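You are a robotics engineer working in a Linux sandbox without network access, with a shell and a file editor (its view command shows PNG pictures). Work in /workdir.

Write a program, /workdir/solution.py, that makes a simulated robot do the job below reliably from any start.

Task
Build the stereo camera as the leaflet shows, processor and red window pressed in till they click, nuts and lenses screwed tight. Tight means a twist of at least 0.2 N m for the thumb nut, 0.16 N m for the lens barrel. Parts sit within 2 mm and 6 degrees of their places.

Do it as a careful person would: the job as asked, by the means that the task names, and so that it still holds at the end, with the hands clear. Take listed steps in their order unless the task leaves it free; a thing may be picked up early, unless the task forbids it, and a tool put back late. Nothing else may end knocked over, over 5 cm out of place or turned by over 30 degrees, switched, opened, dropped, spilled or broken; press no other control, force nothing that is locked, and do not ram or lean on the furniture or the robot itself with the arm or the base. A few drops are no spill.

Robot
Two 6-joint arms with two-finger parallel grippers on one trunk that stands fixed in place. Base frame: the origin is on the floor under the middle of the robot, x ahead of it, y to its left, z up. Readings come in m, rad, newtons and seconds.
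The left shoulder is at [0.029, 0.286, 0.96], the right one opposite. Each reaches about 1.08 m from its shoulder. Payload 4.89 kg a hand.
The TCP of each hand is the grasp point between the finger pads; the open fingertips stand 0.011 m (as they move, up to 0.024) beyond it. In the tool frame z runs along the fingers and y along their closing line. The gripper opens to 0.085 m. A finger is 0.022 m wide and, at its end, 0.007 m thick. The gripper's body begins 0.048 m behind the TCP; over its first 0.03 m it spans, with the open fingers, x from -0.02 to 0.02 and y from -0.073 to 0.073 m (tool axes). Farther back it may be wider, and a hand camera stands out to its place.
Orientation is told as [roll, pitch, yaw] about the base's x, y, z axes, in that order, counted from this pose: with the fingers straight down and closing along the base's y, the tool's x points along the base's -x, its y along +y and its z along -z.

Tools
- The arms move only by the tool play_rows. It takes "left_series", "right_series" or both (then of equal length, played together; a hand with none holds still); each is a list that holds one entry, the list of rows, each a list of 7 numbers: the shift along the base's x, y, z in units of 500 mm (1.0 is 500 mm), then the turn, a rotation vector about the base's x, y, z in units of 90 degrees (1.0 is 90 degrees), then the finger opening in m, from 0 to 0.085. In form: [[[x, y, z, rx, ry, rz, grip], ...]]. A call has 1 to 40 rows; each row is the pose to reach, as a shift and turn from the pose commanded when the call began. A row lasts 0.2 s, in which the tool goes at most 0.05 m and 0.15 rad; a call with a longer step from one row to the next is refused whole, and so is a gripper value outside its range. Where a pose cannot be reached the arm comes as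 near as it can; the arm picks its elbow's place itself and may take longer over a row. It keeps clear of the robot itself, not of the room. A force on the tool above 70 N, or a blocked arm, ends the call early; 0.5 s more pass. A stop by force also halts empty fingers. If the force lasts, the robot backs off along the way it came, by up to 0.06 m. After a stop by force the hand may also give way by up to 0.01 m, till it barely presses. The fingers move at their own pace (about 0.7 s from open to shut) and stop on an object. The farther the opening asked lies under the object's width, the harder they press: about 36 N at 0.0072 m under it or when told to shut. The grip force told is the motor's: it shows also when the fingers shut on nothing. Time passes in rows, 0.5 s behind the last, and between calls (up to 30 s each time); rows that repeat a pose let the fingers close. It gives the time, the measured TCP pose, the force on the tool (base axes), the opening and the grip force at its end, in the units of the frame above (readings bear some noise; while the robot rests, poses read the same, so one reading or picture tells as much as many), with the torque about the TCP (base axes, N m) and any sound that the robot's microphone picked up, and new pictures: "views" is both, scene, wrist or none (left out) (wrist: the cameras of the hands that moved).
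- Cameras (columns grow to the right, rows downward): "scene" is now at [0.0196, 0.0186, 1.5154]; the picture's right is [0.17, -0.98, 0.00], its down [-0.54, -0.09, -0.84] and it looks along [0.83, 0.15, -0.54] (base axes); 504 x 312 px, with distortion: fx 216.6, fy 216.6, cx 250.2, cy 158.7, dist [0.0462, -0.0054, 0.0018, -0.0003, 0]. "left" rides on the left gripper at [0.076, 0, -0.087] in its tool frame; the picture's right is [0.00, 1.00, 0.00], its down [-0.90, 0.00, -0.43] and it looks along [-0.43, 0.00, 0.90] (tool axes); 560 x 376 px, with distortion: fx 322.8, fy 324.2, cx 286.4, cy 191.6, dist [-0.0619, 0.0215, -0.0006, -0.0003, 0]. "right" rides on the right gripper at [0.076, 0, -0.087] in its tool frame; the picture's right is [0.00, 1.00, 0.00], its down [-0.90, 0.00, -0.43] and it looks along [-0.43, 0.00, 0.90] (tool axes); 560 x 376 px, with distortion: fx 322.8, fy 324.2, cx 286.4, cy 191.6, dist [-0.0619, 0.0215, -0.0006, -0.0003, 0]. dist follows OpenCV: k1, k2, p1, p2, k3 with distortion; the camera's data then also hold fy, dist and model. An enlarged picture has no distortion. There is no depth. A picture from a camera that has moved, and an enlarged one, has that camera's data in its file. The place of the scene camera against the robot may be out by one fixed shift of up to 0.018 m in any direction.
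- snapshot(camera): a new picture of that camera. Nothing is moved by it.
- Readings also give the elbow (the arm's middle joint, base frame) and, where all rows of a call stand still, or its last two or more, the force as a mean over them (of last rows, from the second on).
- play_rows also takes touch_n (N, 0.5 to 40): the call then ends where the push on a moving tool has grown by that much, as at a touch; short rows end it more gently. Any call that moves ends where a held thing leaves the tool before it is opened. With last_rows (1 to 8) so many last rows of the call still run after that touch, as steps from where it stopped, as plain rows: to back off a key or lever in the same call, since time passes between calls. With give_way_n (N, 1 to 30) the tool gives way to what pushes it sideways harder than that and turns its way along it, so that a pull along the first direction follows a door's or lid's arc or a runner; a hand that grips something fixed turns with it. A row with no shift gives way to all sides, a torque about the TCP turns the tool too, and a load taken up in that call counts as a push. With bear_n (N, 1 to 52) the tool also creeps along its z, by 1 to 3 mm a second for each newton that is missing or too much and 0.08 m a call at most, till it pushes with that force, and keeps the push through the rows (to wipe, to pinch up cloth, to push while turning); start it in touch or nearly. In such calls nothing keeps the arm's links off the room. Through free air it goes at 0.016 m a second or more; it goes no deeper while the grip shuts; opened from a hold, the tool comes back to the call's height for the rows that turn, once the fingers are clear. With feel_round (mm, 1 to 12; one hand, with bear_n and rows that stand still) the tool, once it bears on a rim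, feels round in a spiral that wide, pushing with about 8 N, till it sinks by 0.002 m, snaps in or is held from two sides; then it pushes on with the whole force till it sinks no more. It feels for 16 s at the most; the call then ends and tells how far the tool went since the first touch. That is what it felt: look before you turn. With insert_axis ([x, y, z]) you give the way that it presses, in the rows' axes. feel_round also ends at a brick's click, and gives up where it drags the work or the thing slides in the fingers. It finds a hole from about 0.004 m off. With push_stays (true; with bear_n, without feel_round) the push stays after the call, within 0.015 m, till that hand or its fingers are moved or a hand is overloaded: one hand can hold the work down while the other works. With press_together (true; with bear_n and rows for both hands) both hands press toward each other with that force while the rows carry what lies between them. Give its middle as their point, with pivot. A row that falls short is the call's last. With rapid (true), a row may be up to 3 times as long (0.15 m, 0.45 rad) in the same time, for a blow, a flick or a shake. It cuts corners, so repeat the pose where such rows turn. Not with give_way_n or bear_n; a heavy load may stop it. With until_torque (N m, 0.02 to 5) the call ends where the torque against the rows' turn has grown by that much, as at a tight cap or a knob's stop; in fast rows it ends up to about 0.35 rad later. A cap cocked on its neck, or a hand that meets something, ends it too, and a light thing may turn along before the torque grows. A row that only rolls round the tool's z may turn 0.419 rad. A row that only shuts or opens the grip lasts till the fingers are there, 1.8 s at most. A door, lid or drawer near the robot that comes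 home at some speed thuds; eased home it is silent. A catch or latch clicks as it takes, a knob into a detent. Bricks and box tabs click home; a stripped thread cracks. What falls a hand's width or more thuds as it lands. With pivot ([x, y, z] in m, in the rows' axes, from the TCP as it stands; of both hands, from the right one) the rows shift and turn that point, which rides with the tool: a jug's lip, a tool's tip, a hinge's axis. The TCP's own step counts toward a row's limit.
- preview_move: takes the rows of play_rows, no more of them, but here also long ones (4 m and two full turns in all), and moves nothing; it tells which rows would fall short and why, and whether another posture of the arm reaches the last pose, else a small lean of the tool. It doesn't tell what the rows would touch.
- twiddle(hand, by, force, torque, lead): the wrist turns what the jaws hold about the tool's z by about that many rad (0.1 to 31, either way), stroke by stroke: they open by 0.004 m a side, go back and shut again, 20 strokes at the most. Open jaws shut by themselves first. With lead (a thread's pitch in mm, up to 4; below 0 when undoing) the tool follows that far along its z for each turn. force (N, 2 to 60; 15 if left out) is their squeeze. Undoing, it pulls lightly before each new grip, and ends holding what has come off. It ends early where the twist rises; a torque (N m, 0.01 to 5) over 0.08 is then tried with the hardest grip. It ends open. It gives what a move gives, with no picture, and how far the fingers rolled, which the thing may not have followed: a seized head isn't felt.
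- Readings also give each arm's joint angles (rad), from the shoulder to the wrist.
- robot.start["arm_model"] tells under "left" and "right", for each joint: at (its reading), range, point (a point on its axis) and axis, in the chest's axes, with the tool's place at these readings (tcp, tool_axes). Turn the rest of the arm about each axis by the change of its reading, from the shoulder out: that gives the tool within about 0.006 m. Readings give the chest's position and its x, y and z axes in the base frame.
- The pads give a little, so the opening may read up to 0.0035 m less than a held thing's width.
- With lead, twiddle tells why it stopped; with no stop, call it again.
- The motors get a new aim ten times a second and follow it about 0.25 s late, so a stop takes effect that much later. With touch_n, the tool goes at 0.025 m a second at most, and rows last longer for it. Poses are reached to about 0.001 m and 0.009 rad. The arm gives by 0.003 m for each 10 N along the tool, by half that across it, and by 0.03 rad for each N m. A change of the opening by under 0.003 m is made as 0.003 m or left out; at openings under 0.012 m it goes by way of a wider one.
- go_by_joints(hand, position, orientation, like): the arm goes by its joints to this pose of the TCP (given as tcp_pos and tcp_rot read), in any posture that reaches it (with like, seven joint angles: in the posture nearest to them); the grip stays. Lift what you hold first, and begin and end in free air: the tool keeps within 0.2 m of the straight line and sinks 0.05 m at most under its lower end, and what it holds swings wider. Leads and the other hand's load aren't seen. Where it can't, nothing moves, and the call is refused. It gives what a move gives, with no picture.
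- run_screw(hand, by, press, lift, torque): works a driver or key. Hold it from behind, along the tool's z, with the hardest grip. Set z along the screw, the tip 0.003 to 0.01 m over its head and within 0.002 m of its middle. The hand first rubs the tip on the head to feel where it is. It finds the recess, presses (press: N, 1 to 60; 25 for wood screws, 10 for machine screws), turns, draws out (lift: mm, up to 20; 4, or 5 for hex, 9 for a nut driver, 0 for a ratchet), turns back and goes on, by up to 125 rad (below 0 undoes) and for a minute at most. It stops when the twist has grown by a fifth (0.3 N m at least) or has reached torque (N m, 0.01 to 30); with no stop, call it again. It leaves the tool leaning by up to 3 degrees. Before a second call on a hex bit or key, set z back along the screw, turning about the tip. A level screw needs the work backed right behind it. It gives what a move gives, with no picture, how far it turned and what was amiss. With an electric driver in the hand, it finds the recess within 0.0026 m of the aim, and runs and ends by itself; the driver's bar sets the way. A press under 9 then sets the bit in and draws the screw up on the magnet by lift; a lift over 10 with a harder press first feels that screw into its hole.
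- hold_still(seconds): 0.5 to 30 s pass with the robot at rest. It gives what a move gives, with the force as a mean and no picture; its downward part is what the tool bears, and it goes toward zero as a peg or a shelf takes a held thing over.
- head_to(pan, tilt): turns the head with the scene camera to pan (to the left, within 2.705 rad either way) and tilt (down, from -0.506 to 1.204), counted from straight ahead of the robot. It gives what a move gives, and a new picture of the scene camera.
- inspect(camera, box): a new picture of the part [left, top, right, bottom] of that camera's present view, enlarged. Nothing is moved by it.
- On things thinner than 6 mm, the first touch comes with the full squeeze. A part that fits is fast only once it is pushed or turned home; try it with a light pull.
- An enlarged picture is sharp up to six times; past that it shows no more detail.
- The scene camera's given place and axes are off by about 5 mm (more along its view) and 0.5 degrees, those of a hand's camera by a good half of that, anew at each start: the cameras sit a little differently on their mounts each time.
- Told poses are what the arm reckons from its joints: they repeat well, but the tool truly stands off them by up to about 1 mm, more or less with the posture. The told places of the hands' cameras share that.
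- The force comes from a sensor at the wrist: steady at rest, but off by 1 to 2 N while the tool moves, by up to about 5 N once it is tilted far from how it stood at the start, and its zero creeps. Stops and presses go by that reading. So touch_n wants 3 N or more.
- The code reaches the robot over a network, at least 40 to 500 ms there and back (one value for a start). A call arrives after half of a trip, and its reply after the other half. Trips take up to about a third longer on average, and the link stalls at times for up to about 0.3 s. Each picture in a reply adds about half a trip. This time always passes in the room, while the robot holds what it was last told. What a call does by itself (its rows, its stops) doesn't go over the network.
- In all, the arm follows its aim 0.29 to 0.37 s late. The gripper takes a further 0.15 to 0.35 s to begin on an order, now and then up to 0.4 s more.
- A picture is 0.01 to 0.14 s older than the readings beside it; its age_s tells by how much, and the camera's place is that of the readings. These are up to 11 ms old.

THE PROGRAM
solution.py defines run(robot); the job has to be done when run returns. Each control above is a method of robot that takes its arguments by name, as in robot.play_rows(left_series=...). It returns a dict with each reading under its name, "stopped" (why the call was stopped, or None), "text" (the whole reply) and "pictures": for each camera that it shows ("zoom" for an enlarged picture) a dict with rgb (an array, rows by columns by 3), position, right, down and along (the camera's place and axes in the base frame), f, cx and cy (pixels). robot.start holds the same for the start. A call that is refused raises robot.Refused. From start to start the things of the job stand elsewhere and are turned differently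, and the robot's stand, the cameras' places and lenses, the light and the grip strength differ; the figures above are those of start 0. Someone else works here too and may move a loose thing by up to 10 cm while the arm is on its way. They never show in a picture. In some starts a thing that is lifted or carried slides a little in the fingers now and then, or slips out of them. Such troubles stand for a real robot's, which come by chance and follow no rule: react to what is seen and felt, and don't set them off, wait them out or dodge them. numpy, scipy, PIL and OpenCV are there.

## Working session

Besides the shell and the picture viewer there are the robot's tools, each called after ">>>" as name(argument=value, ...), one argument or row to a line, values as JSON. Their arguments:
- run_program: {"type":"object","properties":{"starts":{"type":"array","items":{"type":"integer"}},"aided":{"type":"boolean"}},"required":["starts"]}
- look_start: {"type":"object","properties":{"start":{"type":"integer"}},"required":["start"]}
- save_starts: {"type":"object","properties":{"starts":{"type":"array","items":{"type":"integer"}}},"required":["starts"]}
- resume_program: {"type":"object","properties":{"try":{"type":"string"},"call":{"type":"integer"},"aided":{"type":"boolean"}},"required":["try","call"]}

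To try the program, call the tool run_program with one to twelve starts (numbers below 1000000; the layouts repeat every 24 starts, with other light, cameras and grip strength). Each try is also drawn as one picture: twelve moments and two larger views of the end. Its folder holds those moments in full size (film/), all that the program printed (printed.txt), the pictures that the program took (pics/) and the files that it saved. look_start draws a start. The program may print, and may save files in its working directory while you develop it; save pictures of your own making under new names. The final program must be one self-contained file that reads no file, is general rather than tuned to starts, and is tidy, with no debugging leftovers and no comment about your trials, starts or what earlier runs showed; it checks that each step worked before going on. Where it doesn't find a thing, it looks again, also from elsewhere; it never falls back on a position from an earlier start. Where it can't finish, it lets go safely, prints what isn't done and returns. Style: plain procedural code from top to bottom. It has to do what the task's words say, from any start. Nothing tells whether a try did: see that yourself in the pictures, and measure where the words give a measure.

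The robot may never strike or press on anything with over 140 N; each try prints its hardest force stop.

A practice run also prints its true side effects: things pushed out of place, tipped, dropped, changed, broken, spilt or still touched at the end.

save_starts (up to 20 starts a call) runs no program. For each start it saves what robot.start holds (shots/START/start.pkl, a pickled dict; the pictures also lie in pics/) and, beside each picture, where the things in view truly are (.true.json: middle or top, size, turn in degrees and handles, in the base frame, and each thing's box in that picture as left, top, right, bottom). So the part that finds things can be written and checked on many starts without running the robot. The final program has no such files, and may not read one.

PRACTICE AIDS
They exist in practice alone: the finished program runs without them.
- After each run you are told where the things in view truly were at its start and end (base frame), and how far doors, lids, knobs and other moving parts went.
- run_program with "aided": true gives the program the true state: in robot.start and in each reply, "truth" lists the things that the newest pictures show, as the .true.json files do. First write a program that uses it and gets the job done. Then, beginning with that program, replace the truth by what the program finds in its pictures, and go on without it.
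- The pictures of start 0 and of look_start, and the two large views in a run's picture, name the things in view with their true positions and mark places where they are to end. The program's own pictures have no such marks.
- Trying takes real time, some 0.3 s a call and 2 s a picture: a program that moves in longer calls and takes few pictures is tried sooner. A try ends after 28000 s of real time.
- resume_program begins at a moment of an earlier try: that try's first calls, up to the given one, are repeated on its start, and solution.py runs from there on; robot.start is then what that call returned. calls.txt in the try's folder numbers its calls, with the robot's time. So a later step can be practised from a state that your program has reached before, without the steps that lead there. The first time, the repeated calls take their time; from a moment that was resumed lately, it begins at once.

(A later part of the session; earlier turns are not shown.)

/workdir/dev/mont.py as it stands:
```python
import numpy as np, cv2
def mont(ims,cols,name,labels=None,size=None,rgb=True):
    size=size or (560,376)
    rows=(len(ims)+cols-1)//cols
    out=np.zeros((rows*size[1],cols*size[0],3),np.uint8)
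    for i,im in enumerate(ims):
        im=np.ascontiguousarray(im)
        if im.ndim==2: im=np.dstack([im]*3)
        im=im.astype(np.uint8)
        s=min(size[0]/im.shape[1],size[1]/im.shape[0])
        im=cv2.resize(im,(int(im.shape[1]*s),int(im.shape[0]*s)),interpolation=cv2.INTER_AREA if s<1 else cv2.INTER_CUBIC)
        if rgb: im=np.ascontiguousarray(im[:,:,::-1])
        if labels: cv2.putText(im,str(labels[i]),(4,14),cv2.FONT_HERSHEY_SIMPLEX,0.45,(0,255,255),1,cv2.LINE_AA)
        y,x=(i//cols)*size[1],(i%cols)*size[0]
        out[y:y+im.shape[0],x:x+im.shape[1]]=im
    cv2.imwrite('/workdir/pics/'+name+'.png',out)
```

```bash
cd /workdir; cat src/60_handle.py src/70_build.py
```

```text
# ---------------------------------------------------------------- Taking and putting down

def name_of(thing):
    return PARTS[thing["kind"]]["name"]


def pick(hand, thing, hold):
    """Measures the thing from above, grips it and notes how it sits in the fingers."""
    model = PARTS[thing["kind"]]
    hands[hand]["opening"] = model["width"] + FINGER_ROOM
    travel(hand, raised(thing["pose"] @ hold, model["height"] + 10))
    if not locate(hand, thing, close_up(hand, thing, 14)):
        forget(thing)
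        raise Setback(f"the {model['name']} is not where it was")
    goal = thing["pose"] @ hold
    go(hand, raised(goal, model["height"]))
    if not move(hand, goal, 4, touch_n=6):
        forget(thing)
        raise Setback(f"the fingers met something beside the {model['name']}")
    set_fingers(hand, 0)
    if not -2.5 < gap_of(hand) - model["width"] < 7:
        forget(thing)
        raise Setback(f"the fingers missed the {model['name']}")
    pose, share = measure(hand, thing, close_up(hand, thing, 3), thing["pose"], 3, 0.05, 0.2)
    if share > 0.4:
        thing["pose"] = pose
    hands[hand].update(load=thing, in_hand=inv(tool(hand)) @ thing["pose"], share=max(share, 0.5))


def check_hold(hand):
    thing = hands[hand]["load"]
    pose, share = measure(hand, thing, close_up(hand, thing, 3), thing["pose"], 2, 0.03, tilt=0.01)
    slide = twist(inv(thing["pose"]) @ pose)
    if norm(slide[:3]) > 0.6 or norm(slide[3:]) > 0.02 or share < 0.65 * hands[hand]["share"]:
        raise Setback(f"the {name_of(thing)} has slid in the fingers")


def set_down(hand, spot):
    thing = hands[hand]["load"]
    travel(hand, raised(spot @ inv(hands[hand]["in_hand"]), 12))
    move(hand, raised(aim(hand), -18), 1.5, touch_n=4)
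    let_go(hand, FINGER_ROOM)
    thing.update(pose=upright(thing["pose"], TABLE), level=TABLE)


def relay(thing, toward, suits=lambda spot: True):
    """Moves the thing to a free spot on the table that suits, and tells whether there was a way to."""
    options = takes(thing, thing["pose"])[:1] or leaning_takes(thing)[:8]
    for _, hand, hold in options:
        spot = stopover(thing, hand, hold, toward, suits)
        if spot is not None:
            pick(hand, thing, hold)
            set_down(hand, spot)
            return True
    return False


def make_room(thing, pose):
    """Moves the loose part that stands nearest to the thing, in this pose, out of the way."""
    solids = posed(PARTS[thing["kind"]]["solids"], pose)[:, :16]
    others = [(gaps(carry(other["pose"], PARTS[other["kind"]]["edges"][:, 0]), solids).min(), other)
              for other in things if other is not thing and other["seat"] is None]
    gap, other = min(others, key=lambda entry: entry[0], default=(np.inf, None))
    if gap > 60 or not relay(other, other["pose"][:3, 3], lambda spot: norm((spot - other["pose"])[:3, 3]) > 50):
        raise Setback(f"neither hand can get at the {name_of(thing)} or its place")


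def find(kind):
    """The loose parts of this kind; if none is known, the table is searched again from other places."""
    for shift in (0, 70, -70):
        if not loose(kind):
            survey(shift, kind)
    if not loose(kind):
        raise Setback(f"no {PARTS[kind]['name']} is to be seen")
    return loose(kind)


def fetch(kind, goal):
    """Takes up a part of this kind with a hand and hold that can put it at the goal. Where it stands too far
    for that, it is first brought nearer. Gives the hand and the pose, alike to the goal, to put the part in."""
    for _ in range(4):
        ways = [(direct_way(thing, thing["pose"], goal), thing) for thing in find(kind)]
        (cost, hand, hold, end), thing = min(ways, key=lambda way: (way[0][0], norm((way[1]["pose"] - goal)[:3, 3])))
        if cost < np.inf:
            pick(hand, thing, hold)
            return hand, end
        able = {hand for end in alike(kind, goal)[:2] for _, hand, _ in takes(thing, end, RELEASE_ROOM)}
        if not able:
            make_room(thing, goal)
        elif not relay(thing, goal[:3, 3], lambda spot: any(stretch_left(hand, spot[:3, 3]) > 25 for hand in able)):
            make_room(thing, thing["pose"])
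    raise Setback(f"no way was found to bring the {PARTS[kind]['name']} to its place")


# ---------------------------------------------------------------- Building in

NUDGES = ((0, 0, 0), (0.7, 0, 0), (-0.7, 0, 0), (0, 0.7, 0), (0, -0.7, 0))


def base_of(step):
    """The part that this step's part goes into."""
    if step["kind"] == "filter":
        return built("board", step["x"])
    return built("cover" if step["kind"] in ("window", "lens") else "plate", 0)


def height_of(thing):
    return thing["pose"][2, 3] - TABLE


def sight_place(hand, step, end):
    """Holds the part just beside its place, so that the camera can measure what it goes into."""
    over = raised(end, step["over"] - step["rest"] + 15) @ inv(hands[hand]["in_hand"])
    if step["kind"] == "cover":
        inward = np.sign(end[:3, 1] @ (hands[hand]["shoulder"] - end[:3, 3])) * end[:3, 1]
        aside, point, radius = frame(80 * inward) @ over @ frame(-45 * X), carry(over, 70 * X), 90
    else:
        aside, point, radius = over @ frame(-(PARTS[step["kind"]]["radius"] + 18) * X), end[:3, 3], 42
    travel(hand, raised(aside, max(0, clear_height(hand, aside) - aside[2, 3])))
    if not locate(hand, base_of(step), zoom(hand, (*point[:2], end[2, 3]), radius)):
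        bench["astray"] = True
        raise Setback(f"the {name_of(base_of(step))} is not where it was")


def insert(step):
    """Brings the step's part, lowers it into its place by feel and lets go. Gives the hand, which stays there."""
    hand, end = fetch(step["kind"], bench["work"] @ frame((step["x"], 0, step["rest"])))
    thing, seat = hands[hand]["load"], inv(bench["work"]) @ end
    sight_place(hand, step, end)
    check_hold(hand)
    for nudge in NUDGES:
        goal = upright(bench["work"] @ frame(nudge) @ seat, TABLE + step["rest"]) @ inv(hands[hand]["in_hand"])
        goal = upright(goal @ DOWN, goal[2, 3]) @ DOWN
        over = raised(goal, step["over"] - step["rest"])
        go(hand, raised(over, max(aim(hand)[2, 3] - over[2, 3], 3)), 18)
        if move(hand, raised(over, 3), 4, touch_n=6):
            move(hand, over, 4, touch_n=6)
        check_hold(hand)
        move(hand, raised(goal, -2), 1.2, touch_n=4)
        if height_of(thing) > step["rest"] + 1:
            bear(hand, 8)
        if height_of(thing) < step["entered"]:
            let_go(hand, RELEASE_ROOM)
            thing["seat"] = seat
            return hand
        go(hand, raised(aim(hand), over[2, 3] + 3 - aim(hand)[2, 3]), 4)
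    raise Setback(f"the {name_of(thing)} does not go into its place")


def confirm(hand, step, height):
    """Lifts the hand and makes sure that the step's part sits in its place, at this height."""
    thing = built(step["kind"], step["x"])
    model = PARTS[thing["kind"]]
    hands[hand]["opening"] = max(hands[hand]["opening"], model["width"] + RELEASE_ROOM)
    go(hand, raised(aim(hand), model["height"] + 8), 10)
    set_fingers(hand, model["width"] + 30)
    view = zoom(hand, thing["pose"][:3, 3] + model["height"] / 2 * Z, min(model["radius"] + 28, 70))
    if step["kind"] != "cover":
        locate(hand, base_of(step), view, 12)
    place = bench["work"] @ frame((step["x"], 0, height), yaw_of(thing["seat"]) * Z)
    pose, share = measure(hand, thing, view, place, 4, tilt=0.01)
    off = twist(inv(place) @ pose)
    if share < 0.5 or norm(off[:3]) > 1.6 or norm(off[3:]) > 0.07:
        forget(thing)
        raise Setback(f"the {model['name']} does not sit right")
    thing.update(pose=pose, seat=upright(inv(bench["work"]) @ pose, height))


def come_over(thing):
    """Brings a hand over a part that is built in, measures it there and gives the hand."""
    model, options = PARTS[thing["kind"]], takes(thing, thing["pose"], RELEASE_ROOM)
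    if not options:
        raise Setback(f"neither hand can get at the {model['name']}")
    _, hand, hold = options[0]
    hands[hand]["opening"] = model["width"] + FINGER_ROOM
    travel(hand, raised(thing["pose"] @ hold, model["height"] + 10))
    if not locate(hand, thing, close_up(hand, thing, 14)):
        forget(thing)
        raise Setback(f"the {model['name']} is no longer in its place")
    return hand


def down_at(hand, point):
    """The tool straight down at the point, turned as it is now."""
    return frame(point, yaw_of(aim(hand) @ DOWN) * Z) @ DOWN


def press(hand, thing):
    """Pushes the part home with the shut fingertips, harder each time, until it clicks."""
    top = down_at(hand, carry(thing["pose"], (PRESSED[thing["kind"]] + tip_reach(0)) * Z))
    set_fingers(hand, 0)
    go(hand, raised(top, 7), 10)
    move(hand, raised(top, -3), 1.2, touch_n=3)
    for force in (26, 36, 46):
        bear(hand, force)
        if bench["clicked"]:
            break
    go(hand, raised(aim(hand), 10), 4)
    if not bench["clicked"]:
        raise Setback(f"the {name_of(thing)} has not clicked")


def stroke(hand, thing, start, end, step, torque):
    """Takes a new grip on the part at the roll start and turns it to the roll end, following its thread.
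    Tells whether the twist rose to the torque before that."""
    model = PARTS[thing["kind"]]
    point = carry(thing["pose"], (model["grip_at"] + tip_reach(model["width"])) * Z)
    if not spin(hand, point, start):
        raise Setback(f"the fingers met something beside the {model['name']}")
    set_fingers(hand, 0)
    if abs(gap_of(hand) - model["width"]) > 2.5:
        raise Setback(f"the fingers missed the {model['name']}")
    spin(hand, point, end, step, PITCH, until_torque=torque)
    stopped = bench["readings"]["stopped"]
    set_fingers(hand, model["width"] + 8)
    if stopped and "torque" not in stopped:
        raise Setback(f"the {hand} arm was stopped: {stopped}")
    return bool(stopped)


def screw(hand, thing, step):
    """Runs the part down its thread, then tightens it slowly so that the camera does not turn along."""
    model = PARTS[thing["kind"]]
    grip = down_at(hand, carry(thing["pose"], (model["grip_at"] + tip_reach(model["width"])) * Z))
    set_fingers(hand, model["width"] + 8)
    go(hand, raised(grip, model["height"]), 10)
    if not move(hand, grip, 4, touch_n=6):
        raise Setback(f"the fingers met something beside the {model['name']}")
    for _ in range(int((step["rest"] - step["home"]) / PITCH) + 7):
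        stiff = stroke(hand, thing, 2.7, -2.7, 0.4, 0.1)
        thing["seat"][2, 3] = max(thing["seat"][2, 3] - PITCH * (2.7 - roll_of(hand)) / (2 * pi), step["home"])
        update(thing, upright(thing["pose"], TABLE + thing["seat"][2, 3]))
        if stiff:
            break
    else:
        raise Setback(f"the {model['name']} does not take the thread")
    reached = 0
    for pace in (0.06, 0.06, 0.12, 0.2, 0.3, 0.3):
        reached += stroke(hand, thing, 0.5, -0.4, pace, SCREWED[thing["kind"]] + 0.05)
        if reached == 2:
            return
    if not reached:
        raise Setback(f"the {model['name']} does not get tight")


def carry_out(step):
    thing = built(step["kind"], step["x"])
    if thing is None:
        bench["clicked"] = False
        hand = insert(step)
        confirm(hand, step, step["rest"])
        thing = built(step["kind"], step["x"])
    else:
        hand = come_over(thing)
    if step["kind"] in PRESSED:
        press(hand, thing)
        confirm(hand, step, step["home"])
    if step["kind"] in SCREWED:
        screw(hand, thing, step)
        confirm(hand, step, step["home"])


# ---------------------------------------------------------------- The job

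def set_up(robot):
    bench.update(robot=robot, readings=robot.start, bare=np.zeros(CELLS.shape[:2], bool), clicked=False, astray=False)
    for hand in SIDES:
        picture = robot.start["pictures"][hand]
        axes = Rotation.from_matrix(np.column_stack([picture["right"], picture["down"], picture["along"]]))
        shoulder = np.add(robot.start["chest position"], robot.start["arm_model"][hand]["point"][0])
        hands[hand] = {"aim": tool(hand), "load": None, "opening": 85, "out": True, "shoulder": 1000 * shoulder,
                       "mount": inv(tool(hand)) @ frame(1000 * np.array(picture["position"]), axes.as_rotvec()),
                       "f": picture["f"], "centre": np.array([picture["cx"], picture["cy"]]),
                       "size": np.array(picture["rgb"].shape[1::-1])}


def look_over_table():
    for hand, side in SIDES.items():
        for y in (300, 200, 100):
            travel(hand, frame((680, side * y, TABLE + 210)) @ DOWN)
            if calibrate(hand):
                break
    survey()


def within_reach(pose):
    """Whether a hand gets to each place on the back plate when it lies so."""
    return all(max(stretch_left(hand, carry(pose, step["x"] * X)) for hand in SIDES) > 12 for step in STEPS)


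def lay_out_plate():
    """The camera is built where the back plate lies, unless that is too far off."""
    plate = find("plate")[0]
    if not within_reach(plate["pose"]) and not relay(plate, plate["pose"][:3, 3], within_reach):
        raise Setback("the back plate cannot be brought within reach")
    plate["seat"] = np.eye(4)
    update(plate, plate["pose"])


def free_hands():
    """Puts what a hand holds down on the table, or opens it from around what is fast."""
    for hand in SIDES:
        load = hands[hand]["load"]
        if load:
            spot = stopover(load, hand, inv(hands[hand]["in_hand"]), load["pose"][:3, 3], lambda spot: True)
            if spot is None:
                raise Setback(f"there is no room to put the {name_of(load)} down")
            set_down(hand, spot)
        elif hands[hand]["opening"] == 0:
            set_fingers(hand, gap_of(hand) + 8)


def take_stock():
    """After a setback: frees the hands and looks again at where it happened."""
    for hand in [hand for hand in SIDES if hands[hand]["out"]]:
        x, y = tool(hand)[:2, 3]
        free_hands()
        if bench["astray"]:
            top = built("cover", 0) or built("plate", 0)
            rise_over(hand, top["pose"][0, 3] - 60, top["pose"][1, 3])
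            bench["astray"] = not locate(hand, top, zoom(hand, top["pose"][:3, 3], 240), 110, 0.6)
        rise_over(hand, x - 60, y)
        look_around(hand)


def persist(action, *arguments):
    """Tries the action again after each setback, and tells whether it came off."""
    for attempt in range(8):
        try:
            if attempt:
                take_stock()
            action(*arguments)
            return True
        except Setback as setback:
            print("Setback:", setback)
    return False


def withdraw():
    free_hands()
    for hand in SIDES:
        park(hand)


def run(robot):
    set_up(robot)
    undone = list(STEPS)
    if persist(look_over_table) and persist(lay_out_plate):
        while undone and persist(carry_out, undone[0]):
            undone.pop(0)
    persist(withdraw)
    if undone:
        print("Not done:", ", ".join(PARTS[step["kind"]]["name"] for step in undone))
    else:
        print("The stereo camera is built.")
```

```bash
cd /workdir; cat dev/dbg.py dev/mk.py dev/vs.py; ls runs/024_start9 | head -30; wc -l runs/024_start*/trace.txt
```

```text
# ---- dev logging
import pickle,time as _time
np.set_printoptions(suppress=True,linewidth=220,precision=2)
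SHOT=[0]; CALLS=[0]; LOG=[]; OUT=open('trace.txt','w'); QUIET=[0]
def say(*a): print('[%4.0f c%d]'%(bench['readings']['t'],CALLS[0]),*a,file=OUT,flush=True)
_print=print
def print(*a,**k):
    if 'file' not in k: say('>>>',*a)
    _print(*a,**k)
def overlay(name,view,pts):
    im=(255*(np.clip(view['image'],0,255)/255)**0.75).astype(np.uint8)
    im=cv2.resize(im,None,fx=1.5,fy=1.5,interpolation=cv2.INTER_CUBIC)
    for p in pts: cv2.circle(im,tuple(((p+0.5)*24-8).astype(int)),18,(255,255,0),-1,cv2.LINE_AA,4)
    cv2.imwrite('v%03d_%s.jpg'%(SHOT[0],name),im[:,:,::-1]); SHOT[0]+=1
def small(v): return dict(v,image=cv2.imencode('.jpg',v['image'].round().astype(np.uint8),[cv2.IMWRITE_JPEG_QUALITY,97,cv2.IMWRITE_JPEG_SAMPLING_FACTOR,cv2.IMWRITE_JPEG_SAMPLING_FACTOR_444])[1])
_measure=measure; TRIED=[]
def measure(hand,thing,view,pose0,*a,**k):
    pose,share=_measure(hand,thing,view,pose0,*a,**k)
    if QUIET[0]: TRIED.append((thing['kind'],share,pose,view)); return pose,share
    d=twist(inv(pose0)@pose); e=sighting(hand,thing,pose,view)[1]
    say('   see',SHOT[0],thing['kind'],'share %.2f n %d'%(share,len(e)),'d',d[:3],np.degrees(d[3:]),'at',pose[:3,3])
    LOG.append(dict(shot=SHOT[0],kind=thing['kind'],hand=hand,view=small(view),pose0=pose0,pose=pose,tool=tool(hand),gap=gap_of(hand),edges=e.astype(np.float32),share=share,args=(a,k),others=[(t['kind'],t['pose'].copy()) for t in things if t is not thing]))
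    overlay(thing['kind'],view,project(view,carry(pose,e[:,0]))[0])
    return pose,share
_identify=identify
def identify(hand,view,pixels):
    QUIET[0]=1; TRIED.clear(); r=_identify(hand,view,pixels); QUIET[0]=0
    at=on_level(view,pixels,TABLE+10).mean(0)[:2]
    if TRIED:
        T=sorted(TRIED,key=lambda t:-t[1]); k,s,p,v=T[0]
        say('  blob',SHOT[0],at.round(),len(pixels),'->',r and r['kind'],r and r['pose'][:2,3],r and '%.0f'%np.degrees(yaw_of(r['pose'])),[(t[0],round(float(t[1]),2)) for t in T[:3]])
        LOG.append(dict(shot=SHOT[0],kind='blob',hand=hand,view=small(v),wide=small(view),pixels=pixels.astype(np.int16),tool=tool(hand),gap=gap_of(hand),tried=[t[:3] for t in T],others=[(t['kind'],t['pose'].copy()) for t in things]))
        overlay('blob_'+k,v,project(v,carry(p,sighting(hand,{'kind':k},p,v)[1][:,0]))[0])
    return r
def st(hand):
    r=bench['readings']; load=hands[hand]['load']
    return 'p %s F %s T %s gap %.1f/%.0f %s %s %s'%(tool(hand)[:3,3],reading(hand,'wrist_force'),reading(hand,'ft_torque'),gap_of(hand),reading(hand,'finger_force'),(r['stopped'] or '')[:80].replace('stopped in ','').replace('the force on the tool changed by as much as was asked','touch'),r['text'].partition('heard:')[2][:40].strip(),'load %s'%(inv(bench['work'])@load['pose'])[:3,3] if load and 'work' in bench else '')
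_call=call
def call(control,**a):
    r=_call(control,**a); CALLS[0]+=1
    if control=='play_rows':
        hand='left' if 'left_series' in a else 'right'; o={k:v for k,v in a.items() if 'series' not in k}
        if r['stopped'] or 'heard' in r['text'] or 'bear_n' in o or 'until_torque' in o: say('     ',hand,o,st(hand),'roll %.2f'%roll_of(hand))
    return r
def traced(name,show=lambda *a:''):
    f=globals()[name]
    def g(*a,**k):
        say(name,show(*a)); t=_time.process_time(); return f(*a,**k)
    globals()[name]=g
traced('pick',lambda hand,t,hold:(hand,t['kind'],t['pose'][:2,3],'lean %.2f'%np.arccos(min(1,-hold[2,2])),'posture',np.array(posture(hand,t['pose']@hold))))
traced('set_down',lambda hand,spot:(hand,spot[:2,3],'%.0f'%np.degrees(yaw_of(spot))))
traced('survey',lambda *a:a); traced('take_stock'); traced('look_around',lambda h:(h,tool(h)[:3,3])); traced('make_room',lambda t,p:t['kind']); traced('confirm',lambda h,s,z:(s['kind'],z))
traced('let_go',lambda h,r:st(h))
_forget=forget
def forget(t): say('forget',t['kind'],t['pose'][:3,3]); _forget(t)
_calibrate=calibrate
def calibrate(hand):
    m=hands[hand]['mount']; r=_calibrate(hand); say('calibrate',hand,r,twist(inv(m)@hands[hand]['mount'])*[1,1,1,1e3,1e3,1e3]); return r
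def save(name):
    pickle.dump(dict(hands=hands,things=things,call=CALLS[0],bench={k:v for k,v in bench.items() if k not in ('robot','readings')}),open('state_%s.pkl'%name,'wb'))
def restore(robot,blob):
    import base64,zlib
    s=pickle.loads(zlib.decompress(base64.b64decode(blob))); bench.update(s['bench'],robot=robot,readings=robot.start); things[:]=s['things']; hands.update(s['hands']); CALLS[0]=s['call']
    if 'left_tcp_pos' not in robot.start:
        bench['readings']=robot.hold_still(seconds=0.5); CALLS[0]+=1
_carry_out=carry_out
def carry_out(step):
    i=[k for k,s in enumerate(STEPS) if s is step][0]
    say('=== step',i,step['kind'],step['x']); save('%02d_c%d'%(i,CALLS[0])); _carry_out(step)
_lay=lay_out_plate
def lay_out_plate():
    say('found',len(things),sorted((t['kind'],*t['pose'][:2,3].round().astype(int).tolist()) for t in things)); cv2.imwrite('bare.png',255*bench['bare'].astype(np.uint8)); save('found_c%d'%CALLS[0]); _lay()
_run=run
def run(robot):
    try:
        if 'BLOB' in globals(): restore(robot,BLOB); body(robot)
        elif 'body' in globals(): set_up(robot); body(robot)
        else: _run(robot)
    finally: say('cpu %.0f'%_time.process_time()); pickle.dump(LOG,open('log.pkl','wb'))
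def rest_from(i):
    undone=STEPS[i:]
    while undone and persist(carry_out,undone[0]): undone.pop(0)
    persist(withdraw); print('undone',len(undone))
# mk.py [clean | BODY.py [state.pkl]]
import sys,base64,glob,pickle,zlib
parts=sorted(glob.glob('/workdir/src/[0-9]*.py'))
s=''.join(open(p).read() for p in parts)
a=sys.argv[1:]
if a!=['clean']:
    s+=open('/workdir/dev/dbg.py').read()
    if a: s+=open(a[0]).read()
    if len(a)>1:
        b=open(a[1],'rb').read(); s+='\nBLOB=%r\n'%base64.b64encode(zlib.compress(b)).decode(); print('call',pickle.loads(b)['call'])
open('/workdir/solution.py','w').write(s)
compile(s,'solution.py','exec')
import sys,glob,cv2
sys.path.insert(0,'/workdir/dev')
from mont import mont
d=sys.argv[1]; fs=sorted(glob.glob(f'/workdir/runs/{d}/v*.jpg'))
sel=sys.argv[2:]
if sel and sel[0].isdigit(): fs=[f for f in fs if str(int(f.split('/v')[-1][:3])) in sel]
elif sel: fs=[f for f in fs if any(s in f.split('/')[-1] for s in sel)]
cols=2 if len(fs)<=4 else 3 if len(fs)<=9 else 4
mont([cv2.imread(f) for f in fs],cols,'m1',[f.split('/')[-1] for f in fs],size={2:(750,500),3:(560,376),4:(450,300)}[cols],rgb=False)
bare.png
calls.txt
film
film.png
log.pkl
pics
printed.txt
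solution.py
state_00_c46.pkl
state_01_c74.pkl
state_02_c95.pkl
state_03_c116.pkl
state_04_c138.pkl
state_05_c160.pkl
state_06_c181.pkl
state_07_c204.pkl
state_08_c286.pkl
state_08_c307.pkl
state_09_c384.pkl
state_10_c413.pkl
state_11_c478.pkl
state_11_c512.pkl
state_found_c46.pkl
trace.txt
v000_blob_board.jpg
v001_blob_filter.jpg
v002_blob_projector.jpg
v003_blob_window.jpg
v004_blob_filter.jpg
v005_blob_plate.jpg
   273 runs/024_start1/trace.txt
   459 runs/024_start8/trace.txt
   279 runs/024_start9/trace.txt
  1011 total
```

```bash
cd /workdir; cut -c1-210 runs/024_start9/trace.txt | sed -n '28,279p' | grep -v "look_around" | head -150
```

```text
[  58 c46] found 13 [('board', 657, 349), ('board', 716, -256), ('cover', 941, 310), ('filter', 707, -107), ('filter', 762, -64), ('lens', 727, 298), ('lens', 965, 128), ('nut', 633, 73), ('nut', 743, 392), ('p
[  58 c46] === step 0 processor -19
[  58 c46] pick ('left', 'processor', array([798.66, 436.32]), 'lean 0.00', 'posture', array([188.08,   0.2 ,   1.06]))
[  64 c49]    see 13 processor share 0.82 n 128 d [-0.1   0.43  0.03] [-0.01  0.07  0.27] at [798.69 436.76 740.03]
[  70 c53]    see 14 processor share 0.81 n 77 d [-0.02  0.14  0.01] [ 0.   -0.01  1.63] at [798.72 436.9  740.04]
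[  78 c56]    see 15 plate share 1.00 n 252 d [-0.43  0.06 -0.05] [-0.   -0.05 -0.09] at [741.07 106.54 739.95]
[  78 c57]    see 16 processor share 0.62 n 77 d [-0.14 -0.06  0.04] [ 0.03  0.11 -0.76] at [784.66 100.07 784.98]
[  84 c61]    see 17 processor share 0.62 n 77 d [-0.04 -0.25 -0.  ] [ 0.01 -0.   -0.85] at [746.83  88.31 759.24]
[  87 c62]       left {'touch_n': 4} p [747.4  88.4 785. ] F [0.  0.  0.5] T [-0.01 -0.03  0.02] gap 16.1/38 row 8 (left hand): the force on the tool changed by as much as was as  load [-18.85  -0.31  13.41] ro
[  87 c62] let_go p [747.4  88.4 785. ] F [0.  0.  0.5] T [-0.01 -0.03  0.02] gap 16.1/38 row 8 (left hand): the force on the tool changed by as much as was as  load [-18.85  -0.31  13.41]
[  89 c63] confirm ('processor', 13.1)
[  92 c66]    see 18 plate share 1.00 n 202 d [-0.01  0.01  0.04] [-0.06  0.01 -0.11] at [741.07 106.53 740.04]
[  92 c66]    see 19 processor share 0.85 n 93 d [0.19 0.12 0.01] [-0.01 -0.01 -1.19] at [746.93  88.26 753.15]
[  99 c69]       left {'touch_n': 3} p [747.6  88.3 795.9] F [ 0.  -0.3  0.9] T [ 0.01 -0.01  0.01] gap 0.0/28 row 9 (left hand): the force on the tool changed by as much as was as   roll 0.56
[ 102 c70]       left {'bear_n': 26} p [747.5  88.2 794.5] F [-4.7  3.2 26.1] T [-0.02  0.18  0.01] gap 0.0/28  snap  roll 0.56
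[ 103 c71] confirm ('processor', 12)
[ 107 c74]    see 20 plate share 1.00 n 214 d [-0.27 -0.1  -0.09] [-0.06  0.05  0.  ] at [741.25 106.3  739.91]
[ 107 c74]    see 21 processor share 0.88 n 93 d [0.04 0.14 0.01] [-0.01 -0.01 -0.27] at [747.09  88.19 751.94]
[ 107 c74] === step 1 projector 18
[ 107 c74] pick ('left', 'projector', array([ 687.67, -166.87]), 'lean 0.00', 'posture', array([65.92, -0.6 ,  0.07]))
[ 114 c78]    see 22 projector share 1.00 n 54 d [-0.2  -1.28 -0.04] [-0.01 -0.   -0.  ] at [ 687.48 -168.15  739.96]
[ 120 c82]    see 23 projector share 0.94 n 45 d [0.51 0.1  0.03] [0.03 0.04 0.  ] at [ 687.99 -168.04  739.99]
[ 127 c85]    see 24 plate share 1.00 n 135 d [ 0.24 -0.27  0.01] [-0.04 -0.02  0.07] at [741.43 106.61 740.01]
[ 127 c86]    see 25 projector share 0.98 n 45 d [-0.09  0.07  0.05] [0.16 0.15 0.  ] at [743.1   99.95 781.93]
[ 133 c90]    see 26 projector share 0.96 n 45 d [-0.02  0.03  0.02] [0.11 0.06 0.  ] at [736.07 123.95 760.41]
[ 137 c91] let_go p [736.1 123.5 783.9] F [-0.5 -0.2  2.9] T [0.04 0.   0.01] gap 13.9/38   load [17.54  0.01  9.67]
[ 139 c92] confirm ('projector', 10)
[ 143 c95]    see 27 plate share 0.93 n 109 d [-0.03  0.07 -0.07] [-0.04  0.02  0.17] at [741.37 106.56 739.93]
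[ 143 c95]    see 28 projector share 1.00 n 38 d [-0.04  0.09 -0.02] [ 0.01  0.02 -0.  ] at [735.92 123.79 749.91]
[ 143 c95] === step 2 board 55
[ 143 c95] pick ('left', 'board', array([657.21, 348.7 ]), 'lean 0.00', 'posture', array([327.84,   0.11,  -0.12]))
[ 150 c99]    see 29 board share 0.96 n 173 d [ 0.27  0.15 -0.22] [-0.05  0.04 -0.06] at [657.52 348.69 739.78]
[ 156 c103]    see 30 board share 0.91 n 125 d [-0.11  0.48 -0.01] [-0.02  0.01  0.1 ] at [657.67 349.16 739.76]
[ 163 c106]    see 31 plate share 0.95 n 112 d [-0.31  0.01  0.03] [-0.01  0.02 -0.23] at [741.46 106.26 740.03]
[ 163 c107]    see 32 board share 0.95 n 124 d [-0.02 -0.03  0.02] [ 0.   -0.03 -0.08] at [759.58 127.08 785.99]
[ 169 c111]    see 33 board share 0.93 n 123 d [-0.02 -0.03  0.01] [-0.07  0.13 -0.12] at [725.31 158.59 760.67]
[ 173 c112]       left {'touch_n': 4} p [724.8 158.5 780.1] F [0.1 0.3 0.5] T [-0.05 -0.01  0.04] gap 24.8/38 row 11 (left hand): the force on the tool changed by as much as was a  load [55.01  0.22 11.96] roll
[ 173 c112] let_go p [724.8 158.5 780.1] F [0.1 0.3 0.5] T [-0.05 -0.01  0.04] gap 24.8/38 row 11 (left hand): the force on the tool changed by as much as was a  load [55.01  0.22 11.96]
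[ 175 c113] confirm ('board', 12)
[ 178 c116]    see 34 plate share 1.00 n 102 d [0.09 0.19 0.05] [-0.03 -0.04 -0.01] at [741.25 106.28 740.05]
[ 178 c116]    see 35 board share 0.89 n 155 d [ 0.19 -0.27 -0.21] [-0.09  0.37 -0.07] at [724.51 158.47 751.88]
[ 178 c116] === step 3 board -55
[ 178 c116] pick ('right', 'board', array([ 715.89, -255.72]), 'lean 0.00', 'posture', array([251.68,   0.05,   0.7 ]))
[ 188 c121]    see 36 board share 0.98 n 155 d [-0.39 -0.22  0.12] [0.02 0.04 0.02] at [ 715.64 -256.09  740.12]
[ 193 c125]    see 37 board share 0.95 n 110 d [ 0.34 -0.22  0.09] [ 0.02 -0.04  0.08] at [ 716.05 -256.13  740.2 ]
[ 201 c128]    see 38 plate share 0.81 n 97 d [ 0.05 -0.67 -0.04] [-0.01 -0.03  0.03] at [741.87 106.53 739.96]
[ 201 c129]    see 39 board share 0.97 n 110 d [-0.09 -0.02  0.15] [-0.02 -0.18  0.02] at [782.87  14.28 783.16]
[ 207 c133]    see 40 board share 0.95 n 110 d [-0.05 -0.    0.09] [0.01 0.01 0.08] at [758.6   54.25 761.2 ]
[ 210 c134]       right {'touch_n': 4} p [758.5  54.5 779.5] F [-0.4 -0.8 -0.1] T [ 0.13 -0.07  0.01] gap 24.8/38 row 10 (right hand): the force on the tool changed by as much as was   load [-55.03  -0.19  12.3
[ 210 c134] let_go p [758.5  54.5 779.5] F [-0.4 -0.8 -0.1] T [ 0.13 -0.07  0.01] gap 24.8/38 row 10 (right hand): the force on the tool changed by as much as was   load [-55.03  -0.19  12.38]
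[ 212 c135] confirm ('board', 12)
[ 216 c138]    see 41 plate share 0.97 n 79 d [0.29 0.21 0.09] [-0.06  0.01  0.17] at [741.58 106.75 740.09]
[ 216 c138]    see 42 board share 0.94 n 123 d [-0.06  0.16  0.05] [ 0.06  0.09 -0.29] at [758.41  54.45 752.14]
[ 216 c138] === step 4 filter 55
[ 216 c138] pick ('left', 'filter', array([ 707.17, -106.81]), 'lean 0.00', 'posture', array([91.31, -0.52, -0.  ]))
[ 228 c143]    see 43 filter share 1.00 n 74 d [-0.01 -0.69 -0.06] [ 0.01 -0.    0.  ] at [ 707.16 -107.5   739.94]
[ 233 c147]    see 44 filter share 0.96 n 67 d [-0.3   0.07 -0.  ] [-0.    0.02 -0.  ] at [ 706.86 -107.42  739.94]
[ 240 c150]    see 45 board share 0.99 n 151 d [ 0.2  -0.26 -0.11] [-0.02  0.02 -0.06] at [724.47 158.61 751.89]
[ 240 c151]    see 46 filter share 0.99 n 67 d [ 0.06 -0.02 -0.07] [-0.03  0.    0.  ] at [748.62 147.26 785.67]
[ 246 c155]    see 47 filter share 0.94 n 67 d [-0.06  0.04  0.  ] [ 0.01  0.11 -0.  ] at [724.62 158.97 768.44]
[ 250 c156]       left {'touch_n': 4} p [725.1 158.8 792. ] F [ 0.1 -0.4  0.3] T [0.04 0.   0.02] gap 18.0/38 row 9 (left hand): the force on the tool changed by as much as was as  load [55.25 -0.08 21.25] roll
[ 250 c156] let_go p [725.1 158.8 792. ] F [ 0.1 -0.4  0.3] T [0.04 0.   0.02] gap 18.0/38 row 9 (left hand): the force on the tool changed by as much as was as  load [55.25 -0.08 21.25]
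[ 251 c157] confirm ('filter', 21.1)
[ 255 c160]    see 48 board share 0.97 n 113 d [-0.12  0.1  -0.1 ] [-0.01  0.01 -0.  ] at [724.52 158.75 751.9 ]
[ 255 c160]    see 49 filter share 0.98 n 55 d [-0.19 -0.01 -0.02] [0.02 0.08 0.  ] at [724.54 159.   760.98]
[ 255 c160] === step 5 filter -55
[ 255 c160] pick ('left', 'filter', array([762.02, -63.97]), 'lean 0.00', 'posture', array([72.88, -0.45, -0.08]))
[ 262 c164]    see 50 filter share 1.00 n 76 d [-0.67 -0.49 -0.09] [ 0.01 -0.   -0.  ] at [761.35 -64.46 739.91]
[ 267 c168]    see 51 filter share 0.97 n 67 d [ 0.01 -0.43  0.03] [0.01 0.01 0.  ] at [761.37 -64.89 739.93]
[ 272 c171]    see 52 board share 0.96 n 142 d [-0.12  0.04 -0.05] [-0.04  0.02 -0.05] at [758.17  54.41 751.95]
[ 272 c172]    see 53 filter share 0.97 n 68 d [ 0.05 -0.05 -0.03] [-0.05 -0.01  0.  ] at [772.75  31.45 782.9 ]
[ 278 c176]    see 54 filter share 0.97 n 68 d [-0.06  0.02  0.05] [0.03 0.1  0.  ] at [758.11  54.27 768.18]
[ 281 c177] let_go p [758.   54.4 792.6] F [-0.8 -0.1  3.7] T [0.05 0.01 0.02] gap 18.0/38   load [-55.23  -0.15  21.18]
[ 283 c178] confirm ('filter', 21.1)
[ 286 c181]    see 55 board share 0.90 n 85 d [ 0.25 -0.02 -0.14] [-0.05  0.01 -0.02] at [758.22  54.16 751.86]
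[ 286 c181]    see 56 filter share 1.00 n 55 d [-0.25  0.17 -0.02] [ 0.06  0.06 -0.  ] at [757.96  54.32 760.94]
[ 286 c181] === step 6 cover 0
[ 286 c181] pick ('left', 'cover', array([940.96, 309.73]), 'lean 0.00', 'posture', array([38.28,  0.03,  1.86]))
[ 296 c186]    see 57 cover share 0.90 n 388 d [ 0.33  1.45 -0.13] [-0.05 -0.08  0.22] at [942.45 309.88 739.87]
[ 304 c190]    see 58 cover share 0.90 n 242 d [-0.29  0.27  0.01] [-0.03  0.   -0.03] at [942.61 310.24 739.88]
[ 314 c194]    see 59 plate share 0.97 n 113 d [0.12 0.07 0.09] [-0.09  0.01 -0.17] at [741.39 106.59 740.09]
[ 314 c195]    see 60 cover share 0.84 n 241 d [0.21 0.1  0.01] [ 0.17 -0.09 -0.1 ] at [678.05  39.62 791.99]
[ 321 c199]    see 61 cover share 0.92 n 241 d [0.15 0.13 0.02] [ 0.16 -0.05 -0.13] at [741.33 106.75 778.3 ]
[ 327 c200]       left {'touch_n': 4} p [741.2 107.  776.3] F [ 0.6 -0.4  0.8] T [0.12 0.13 0.01] gap 54.0/38 row 27 (left hand): the force on the tool changed by as much as was a  load [ 0.22 -0.02  9.69] roll
[ 327 c200] let_go p [741.2 107.  776.3] F [ 0.6 -0.4  0.8] T [0.12 0.13 0.01] gap 54.0/38 row 27 (left hand): the force on the tool changed by as much as was a  load [ 0.22 -0.02  9.69]
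[ 329 c201] confirm ('cover', 10)
[ 333 c204]    see 62 cover share 0.94 n 374 d [ 0.65  0.29 -0.17] [ 0.23 -0.27 -0.08] at [740.91 107.12 749.92]
[ 333 c204] === step 7 nut 113
[ 333 c204] pick ('left', 'nut', array([633.38,  72.74]), 'lean 0.00', 'posture', array([257.88,  -0.34,   0.08]))
[ 341 c208]    see 63 nut share 1.00 n 77 d [-0.42 -0.21 -0.02] [ 0.  0. -0.] at [632.96  72.53 739.98]
[ 346 c212]    see 64 nut share 0.85 n 70 d [ 0.19 -0.21  0.01] [-0. -0.  0.] at [633.15  72.32 739.99]
[ 353 c215]    see 65 plate share 1.00 n 37 d [-0.03  0.08  0.08] [-0.01 -0.08  0.17] at [741.33 106.53 740.08]
[ 353 c216]    see 66 nut share 0.87 n 70 d [-0.01 -0.05 -0.02] [ 0.02  0.01 -0.  ] at [730.23 193.83 796.68]
[ 359 c220]    see 67 nut share 0.87 n 70 d [-0.01 -0.08 -0.01] [-0.02  0.04  0.  ] at [707.39 214.17 766.98]
[ 362 c221] let_go p [707.4 214.3 788.8] F [-0.3  0.   2.7] T [-0.06  0.02  0.01] gap 25.6/38   load [113.23  -0.12  20.54]
[ 364 c222] confirm ('nut', 21.3)
[ 367 c225]    see 68 plate share 1.00 n 35 d [ 0.14 -0.08  0.04] [-0.01 -0.05 -0.07] at [741.36 106.69 740.04]
[ 367 c225]    see 69 nut share 0.79 n 77 d [-0.79 -0.03 -0.01] [-0.02  0.07 -0.  ] at [706.71 214.79 761.42]
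[ 381 c232]       left {'until_torque': 0.1} p [707.  214.1 789.4] F [ 0.5 -2.2  0.9] T [-0.03  0.    0.03] gap 26.0/38    roll -0.38
[ 383 c233]       left {'until_torque': 0.1} p [706.7 215.4 788.9] F [-1.   2.3  2.9] T [0.05 0.04 0.04] gap 26.0/38    roll -2.70
[ 394 c238]       left {'until_torque': 0.1} p [706.4 214.1 787.8] F [-0.1 -1.4  0.4] T [ 0.07 -0.01  0.04] gap 25.6/38    roll -0.38
[ 396 c239]       left {'until_torque': 0.1} p [707.2 214.8 787.5] F [-0.7  0.8  0.4] T [-0.01 -0.03  0.02] gap 25.6/38    roll -2.69
[ 408 c244]       left {'until_torque': 0.1} p [706.3 213.9 787.1] F [ 0.5 -0.9  3.2] T [-0.03  0.02  0.02] gap 25.6/38    roll -0.38
[ 410 c245]       left {'until_torque': 0.1} p [706.2 214.9 786.5] F [-0.4 -0.2  2.6] T [ 0.09 -0.02  0.03] gap 25.6/38    roll -2.70
[ 421 c250]       left {'until_torque': 0.1} p [706.5 215.2 786.3] F [-0.4 -1.   3.1] T [ 0.06 -0.01 -0.02] gap 26.0/38    roll -0.39
[ 424 c251]       left {'until_torque': 0.1} p [706.7 215.1 786.1] F [-0.8  2.6  3.1] T [0.   0.04 0.03] gap 26.0/37    roll -2.71
[ 437 c256]       left {'until_torque': 0.1} p [706.6 215.  785.2] F [ 0.  -0.8  0.1] T [ 0.09 -0.06 -0.02] gap 26.0/38    roll -0.38
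[ 439 c257]       left {'until_torque': 0.1} p [707.  214.4 784.6] F [ 0.  -0.2 -0.2] T [-0.07  0.01  0.02] gap 26.0/38    roll -2.70
[ 451 c262]       left {'until_torque': 0.1} p [706.9 215.3 784.5] F [-0.5 -1.1  0.6] T [ 0.08 -0.03  0.02] gap 25.6/38    roll -0.38
[ 453 c263]       left {'until_torque': 0.1} p [706.9 214.9 784.1] F [0.6 0.5 0.4] T [0.01 0.06 0.02] gap 25.6/38    roll -2.69
[ 465 c268]       left {'until_torque': 0.1} p [706.4 214.8 783.3] F [-0.2 -0.3  0.1] T [ 0.02 -0.01  0.05] gap 25.6/38    roll -0.38
[ 468 c269]       left {'until_torque': 0.1} p [707.  215.  782.9] F [ 0.6 -0.1  0.1] T [ 0.16  0.02 -0.02] gap 25.6/38 row 7 (left hand): the torque grew by the amount asked; the commanded   roll -2.70
[ 478 c274]       left {'until_torque': 0.25} p [706.7 214.8 782.8] F [-0.3  0.2  0.4] T [ 0.   -0.05 -0.14] gap 25.6/38 row 6 (left hand): the torque grew by the amount asked; the commanded   roll 0.27
[ 488 c278]       left {'until_torque': 0.25} p [706.2 214.9 782.7] F [-0.6 -0.6  1.3] T [-0.07  0.08  0.11] gap 25.6/38    roll -0.39
[ 495 c282]       left {'until_torque': 0.25} p [707.4 214.2 782.8] F [0.5 0.3 0.2] T [-0.06  0.07 -0.18] gap 25.6/38 row 3 (left hand): the torque grew by the amount asked; the commanded   roll 0.42
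[ 496 c283] confirm ('nut', 14.3)
[ 500 c286]    see 70 plate share 0.19 n 26 d [-3.57  0.33  0.  ] [-0.   -0.    1.35] at [742.12 103.17 740.  ]
[ 500 c286]    see 71 nut share 0.87 n 75 d [-0.29 -0.29 -0.02] [-0.03  0.05  0.  ] at [707.04 214.33 754.28]
[ 500 c286] === step 8 nut -113
[ 500 c286] pick ('left', 'nut', array([743.45, 392.28]), 'lean 0.00', 'posture', array([244.03,   0.16,  -0.16]))
[ 507 c290]    see 72 nut share 0.99 n 78 d [ 0.37  0.3  -0.01] [-0.  0.  0.] at [743.81 392.58 739.99]
[ 512 c294]    see 73 nut share 0.84 n 75 d [-0.05  0.28 -0.  ] [ 0.01  0.   -0.  ] at [743.76 392.86 739.99]
[ 522 c297]    see 74 plate share 0.14 n 26 d [ 0.91 -0.1  -0.  ] [-0.   -0.01  2.9 ] at [741.19 107.57 740.  ]
[ 522 c297] >>> Setback: the back plate is not where it was
[ 522 c297] take_stock 
[ 522 c297] set_down ('left', array([800., -80.]), '-42')
[ 532 c300]       left {'touch_n': 4} p [800.5 -80.2 767.4] F [0.7 0.1 0.5] T [-0.05  0.09  0.04] gap 26.0/38 row 12 (left hand): the force on the tool changed by as much as was a  load [-196.29   -0.19   -0.11
[ 532 c300] let_go p [800.5 -80.2 767.4] F [0.7 0.1 0.5] T [-0.05  0.09  0.04] gap 26.0/38 row 12 (left hand): the force on the tool changed by as much as was a  load [-196.29   -0.19   -0.11]
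[ 540 c305]    see 75 cover share 0.93 n 444 d [16.53 60.93  0.01] [ -0.    -0.01 -32.17] at [677.81 104.76 750.01]
[ 546 c307] === step 8 nut -113
[ 546 c307] pick ('right', 'nut', array([800.5, -80.5]), 'lean 0.00', 'posture', array([111.63,   0.26,   0.06]))
[ 556 c311]    see 76 nut share 0.97 n 77 d [0.03 0.56 0.02] [ 0.01 -0.    0.  ] at [800.89 -80.1  740.02]
[ 561 c315]    see 77 nut share 0.85 n 71 d [0.38 0.14 0.01] [ 0.01 -0.    0.  ] at [801.27 -80.25 740.03]
[ 568 c318]    see 78 plate share 0.69 n 28 d [ 1.58 -1.15  0.01] [0.   0.01 0.15] at [679.44 105.3  740.01]
[ 568 c319]    see 79 nut share 0.83 n 70 d [ 0.02 -0.03  0.01] [ 0.03 -0.01 -0.  ] at [671.63  16.46 796.94]
[ 574 c323]    see 80 nut share 0.82 n 70 d [ 0.06 -0.02  0.  ] [ 0.01 -0.01 -0.  ] at [650.94  -4.04 766.93]
[ 577 c324]       right {'touch_n': 4} p [651.1  -4.2 788. ] F [ 0.  -0.5  0.4] T [ 0.08 -0.04  0.01] gap 25.6/38 row 8 (right hand): the force on the tool changed by as much as was a  load [-112.92   -0.02   2
[ 577 c324] let_go p [651.1  -4.2 788. ] F [ 0.  -0.5  0.4] T [ 0.08 -0.04  0.01] gap 25.6/38 row 8 (right hand): the force on the tool changed by as much as was a  load [-112.92   -0.02   20.59]
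[ 579 c325] confirm ('nut', 21.3)
[ 582 c328]    see 81 plate share 0.75 n 36 d [ 0.13 -0.36  0.01] [ 0.    0.02 -0.04] at [679.82 105.33 740.01]
[ 582 c328]    see 82 nut share 0.83 n 77 d [-0.5  -0.56  0.  ] [ 0.01  0.03 -0.  ] at [650.75  -4.44 761.35]
[ 594 c334]       right {'until_torque': 0.1} p [650.4  -4.4 788.5] F [-0.9  0.3 -0.7] T [-0.05 -0.05  0.04] gap 25.6/38    roll -0.39
[ 597 c335]       right {'until_torque': 0.1} p [650.5  -4.2 788.1] F [-0.9  0.2  0.1] T [ 0.   -0.14  0.03] gap 25.6/38    roll -2.71
[ 608 c340]       right {'until_torque': 0.1} p [650.9  -4.7 788. ] F [-0.1 -0.1 -1.1] T [0.01 0.04 0.04] gap 26.0/37    roll -0.39
[ 610 c341]       right {'until_torque': 0.1} p [651.   -4.4 787.8] F [ 0.1 -0.1 -1.3] T [ 0.01 -0.03  0.02] gap 26.0/38    roll -2.70
[ 621 c346]       right {'until_torque': 0.1} p [650.8  -4.4 786.8] F [-1.5 -0.9 -0.2] T [ 0.05 -0.08  0.02] gap 26.0/38    roll -0.39
[ 623 c347]       right {'until_torque': 0.1} p [650.8  -4.2 786.2] F [-0.7 -0.4 -0.6] T [ 0.05 -0.05  0.03] gap 26.0/38    roll -2.70
[ 634 c352]       right {'until_torque': 0.1} p [650.7  -4.5 786.5] F [0.2 0.1 1.9] T [-0.02  0.    0.03] gap 25.6/38    roll -0.40
[ 636 c353]       right {'until_torque': 0.1} p [650.9  -4.5 785.9] F [ 0.1 -0.1  2.3] T [-0.01 -0.02  0.04] gap 25.6/38    roll -2.71
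[ 648 c358]       right {'until_torque': 0.1} p [650.7  -4.5 785.2] F [-0.6  1.  -0.7] T [-0.16 -0.07  0.03] gap 25.6/38    roll -0.39
```

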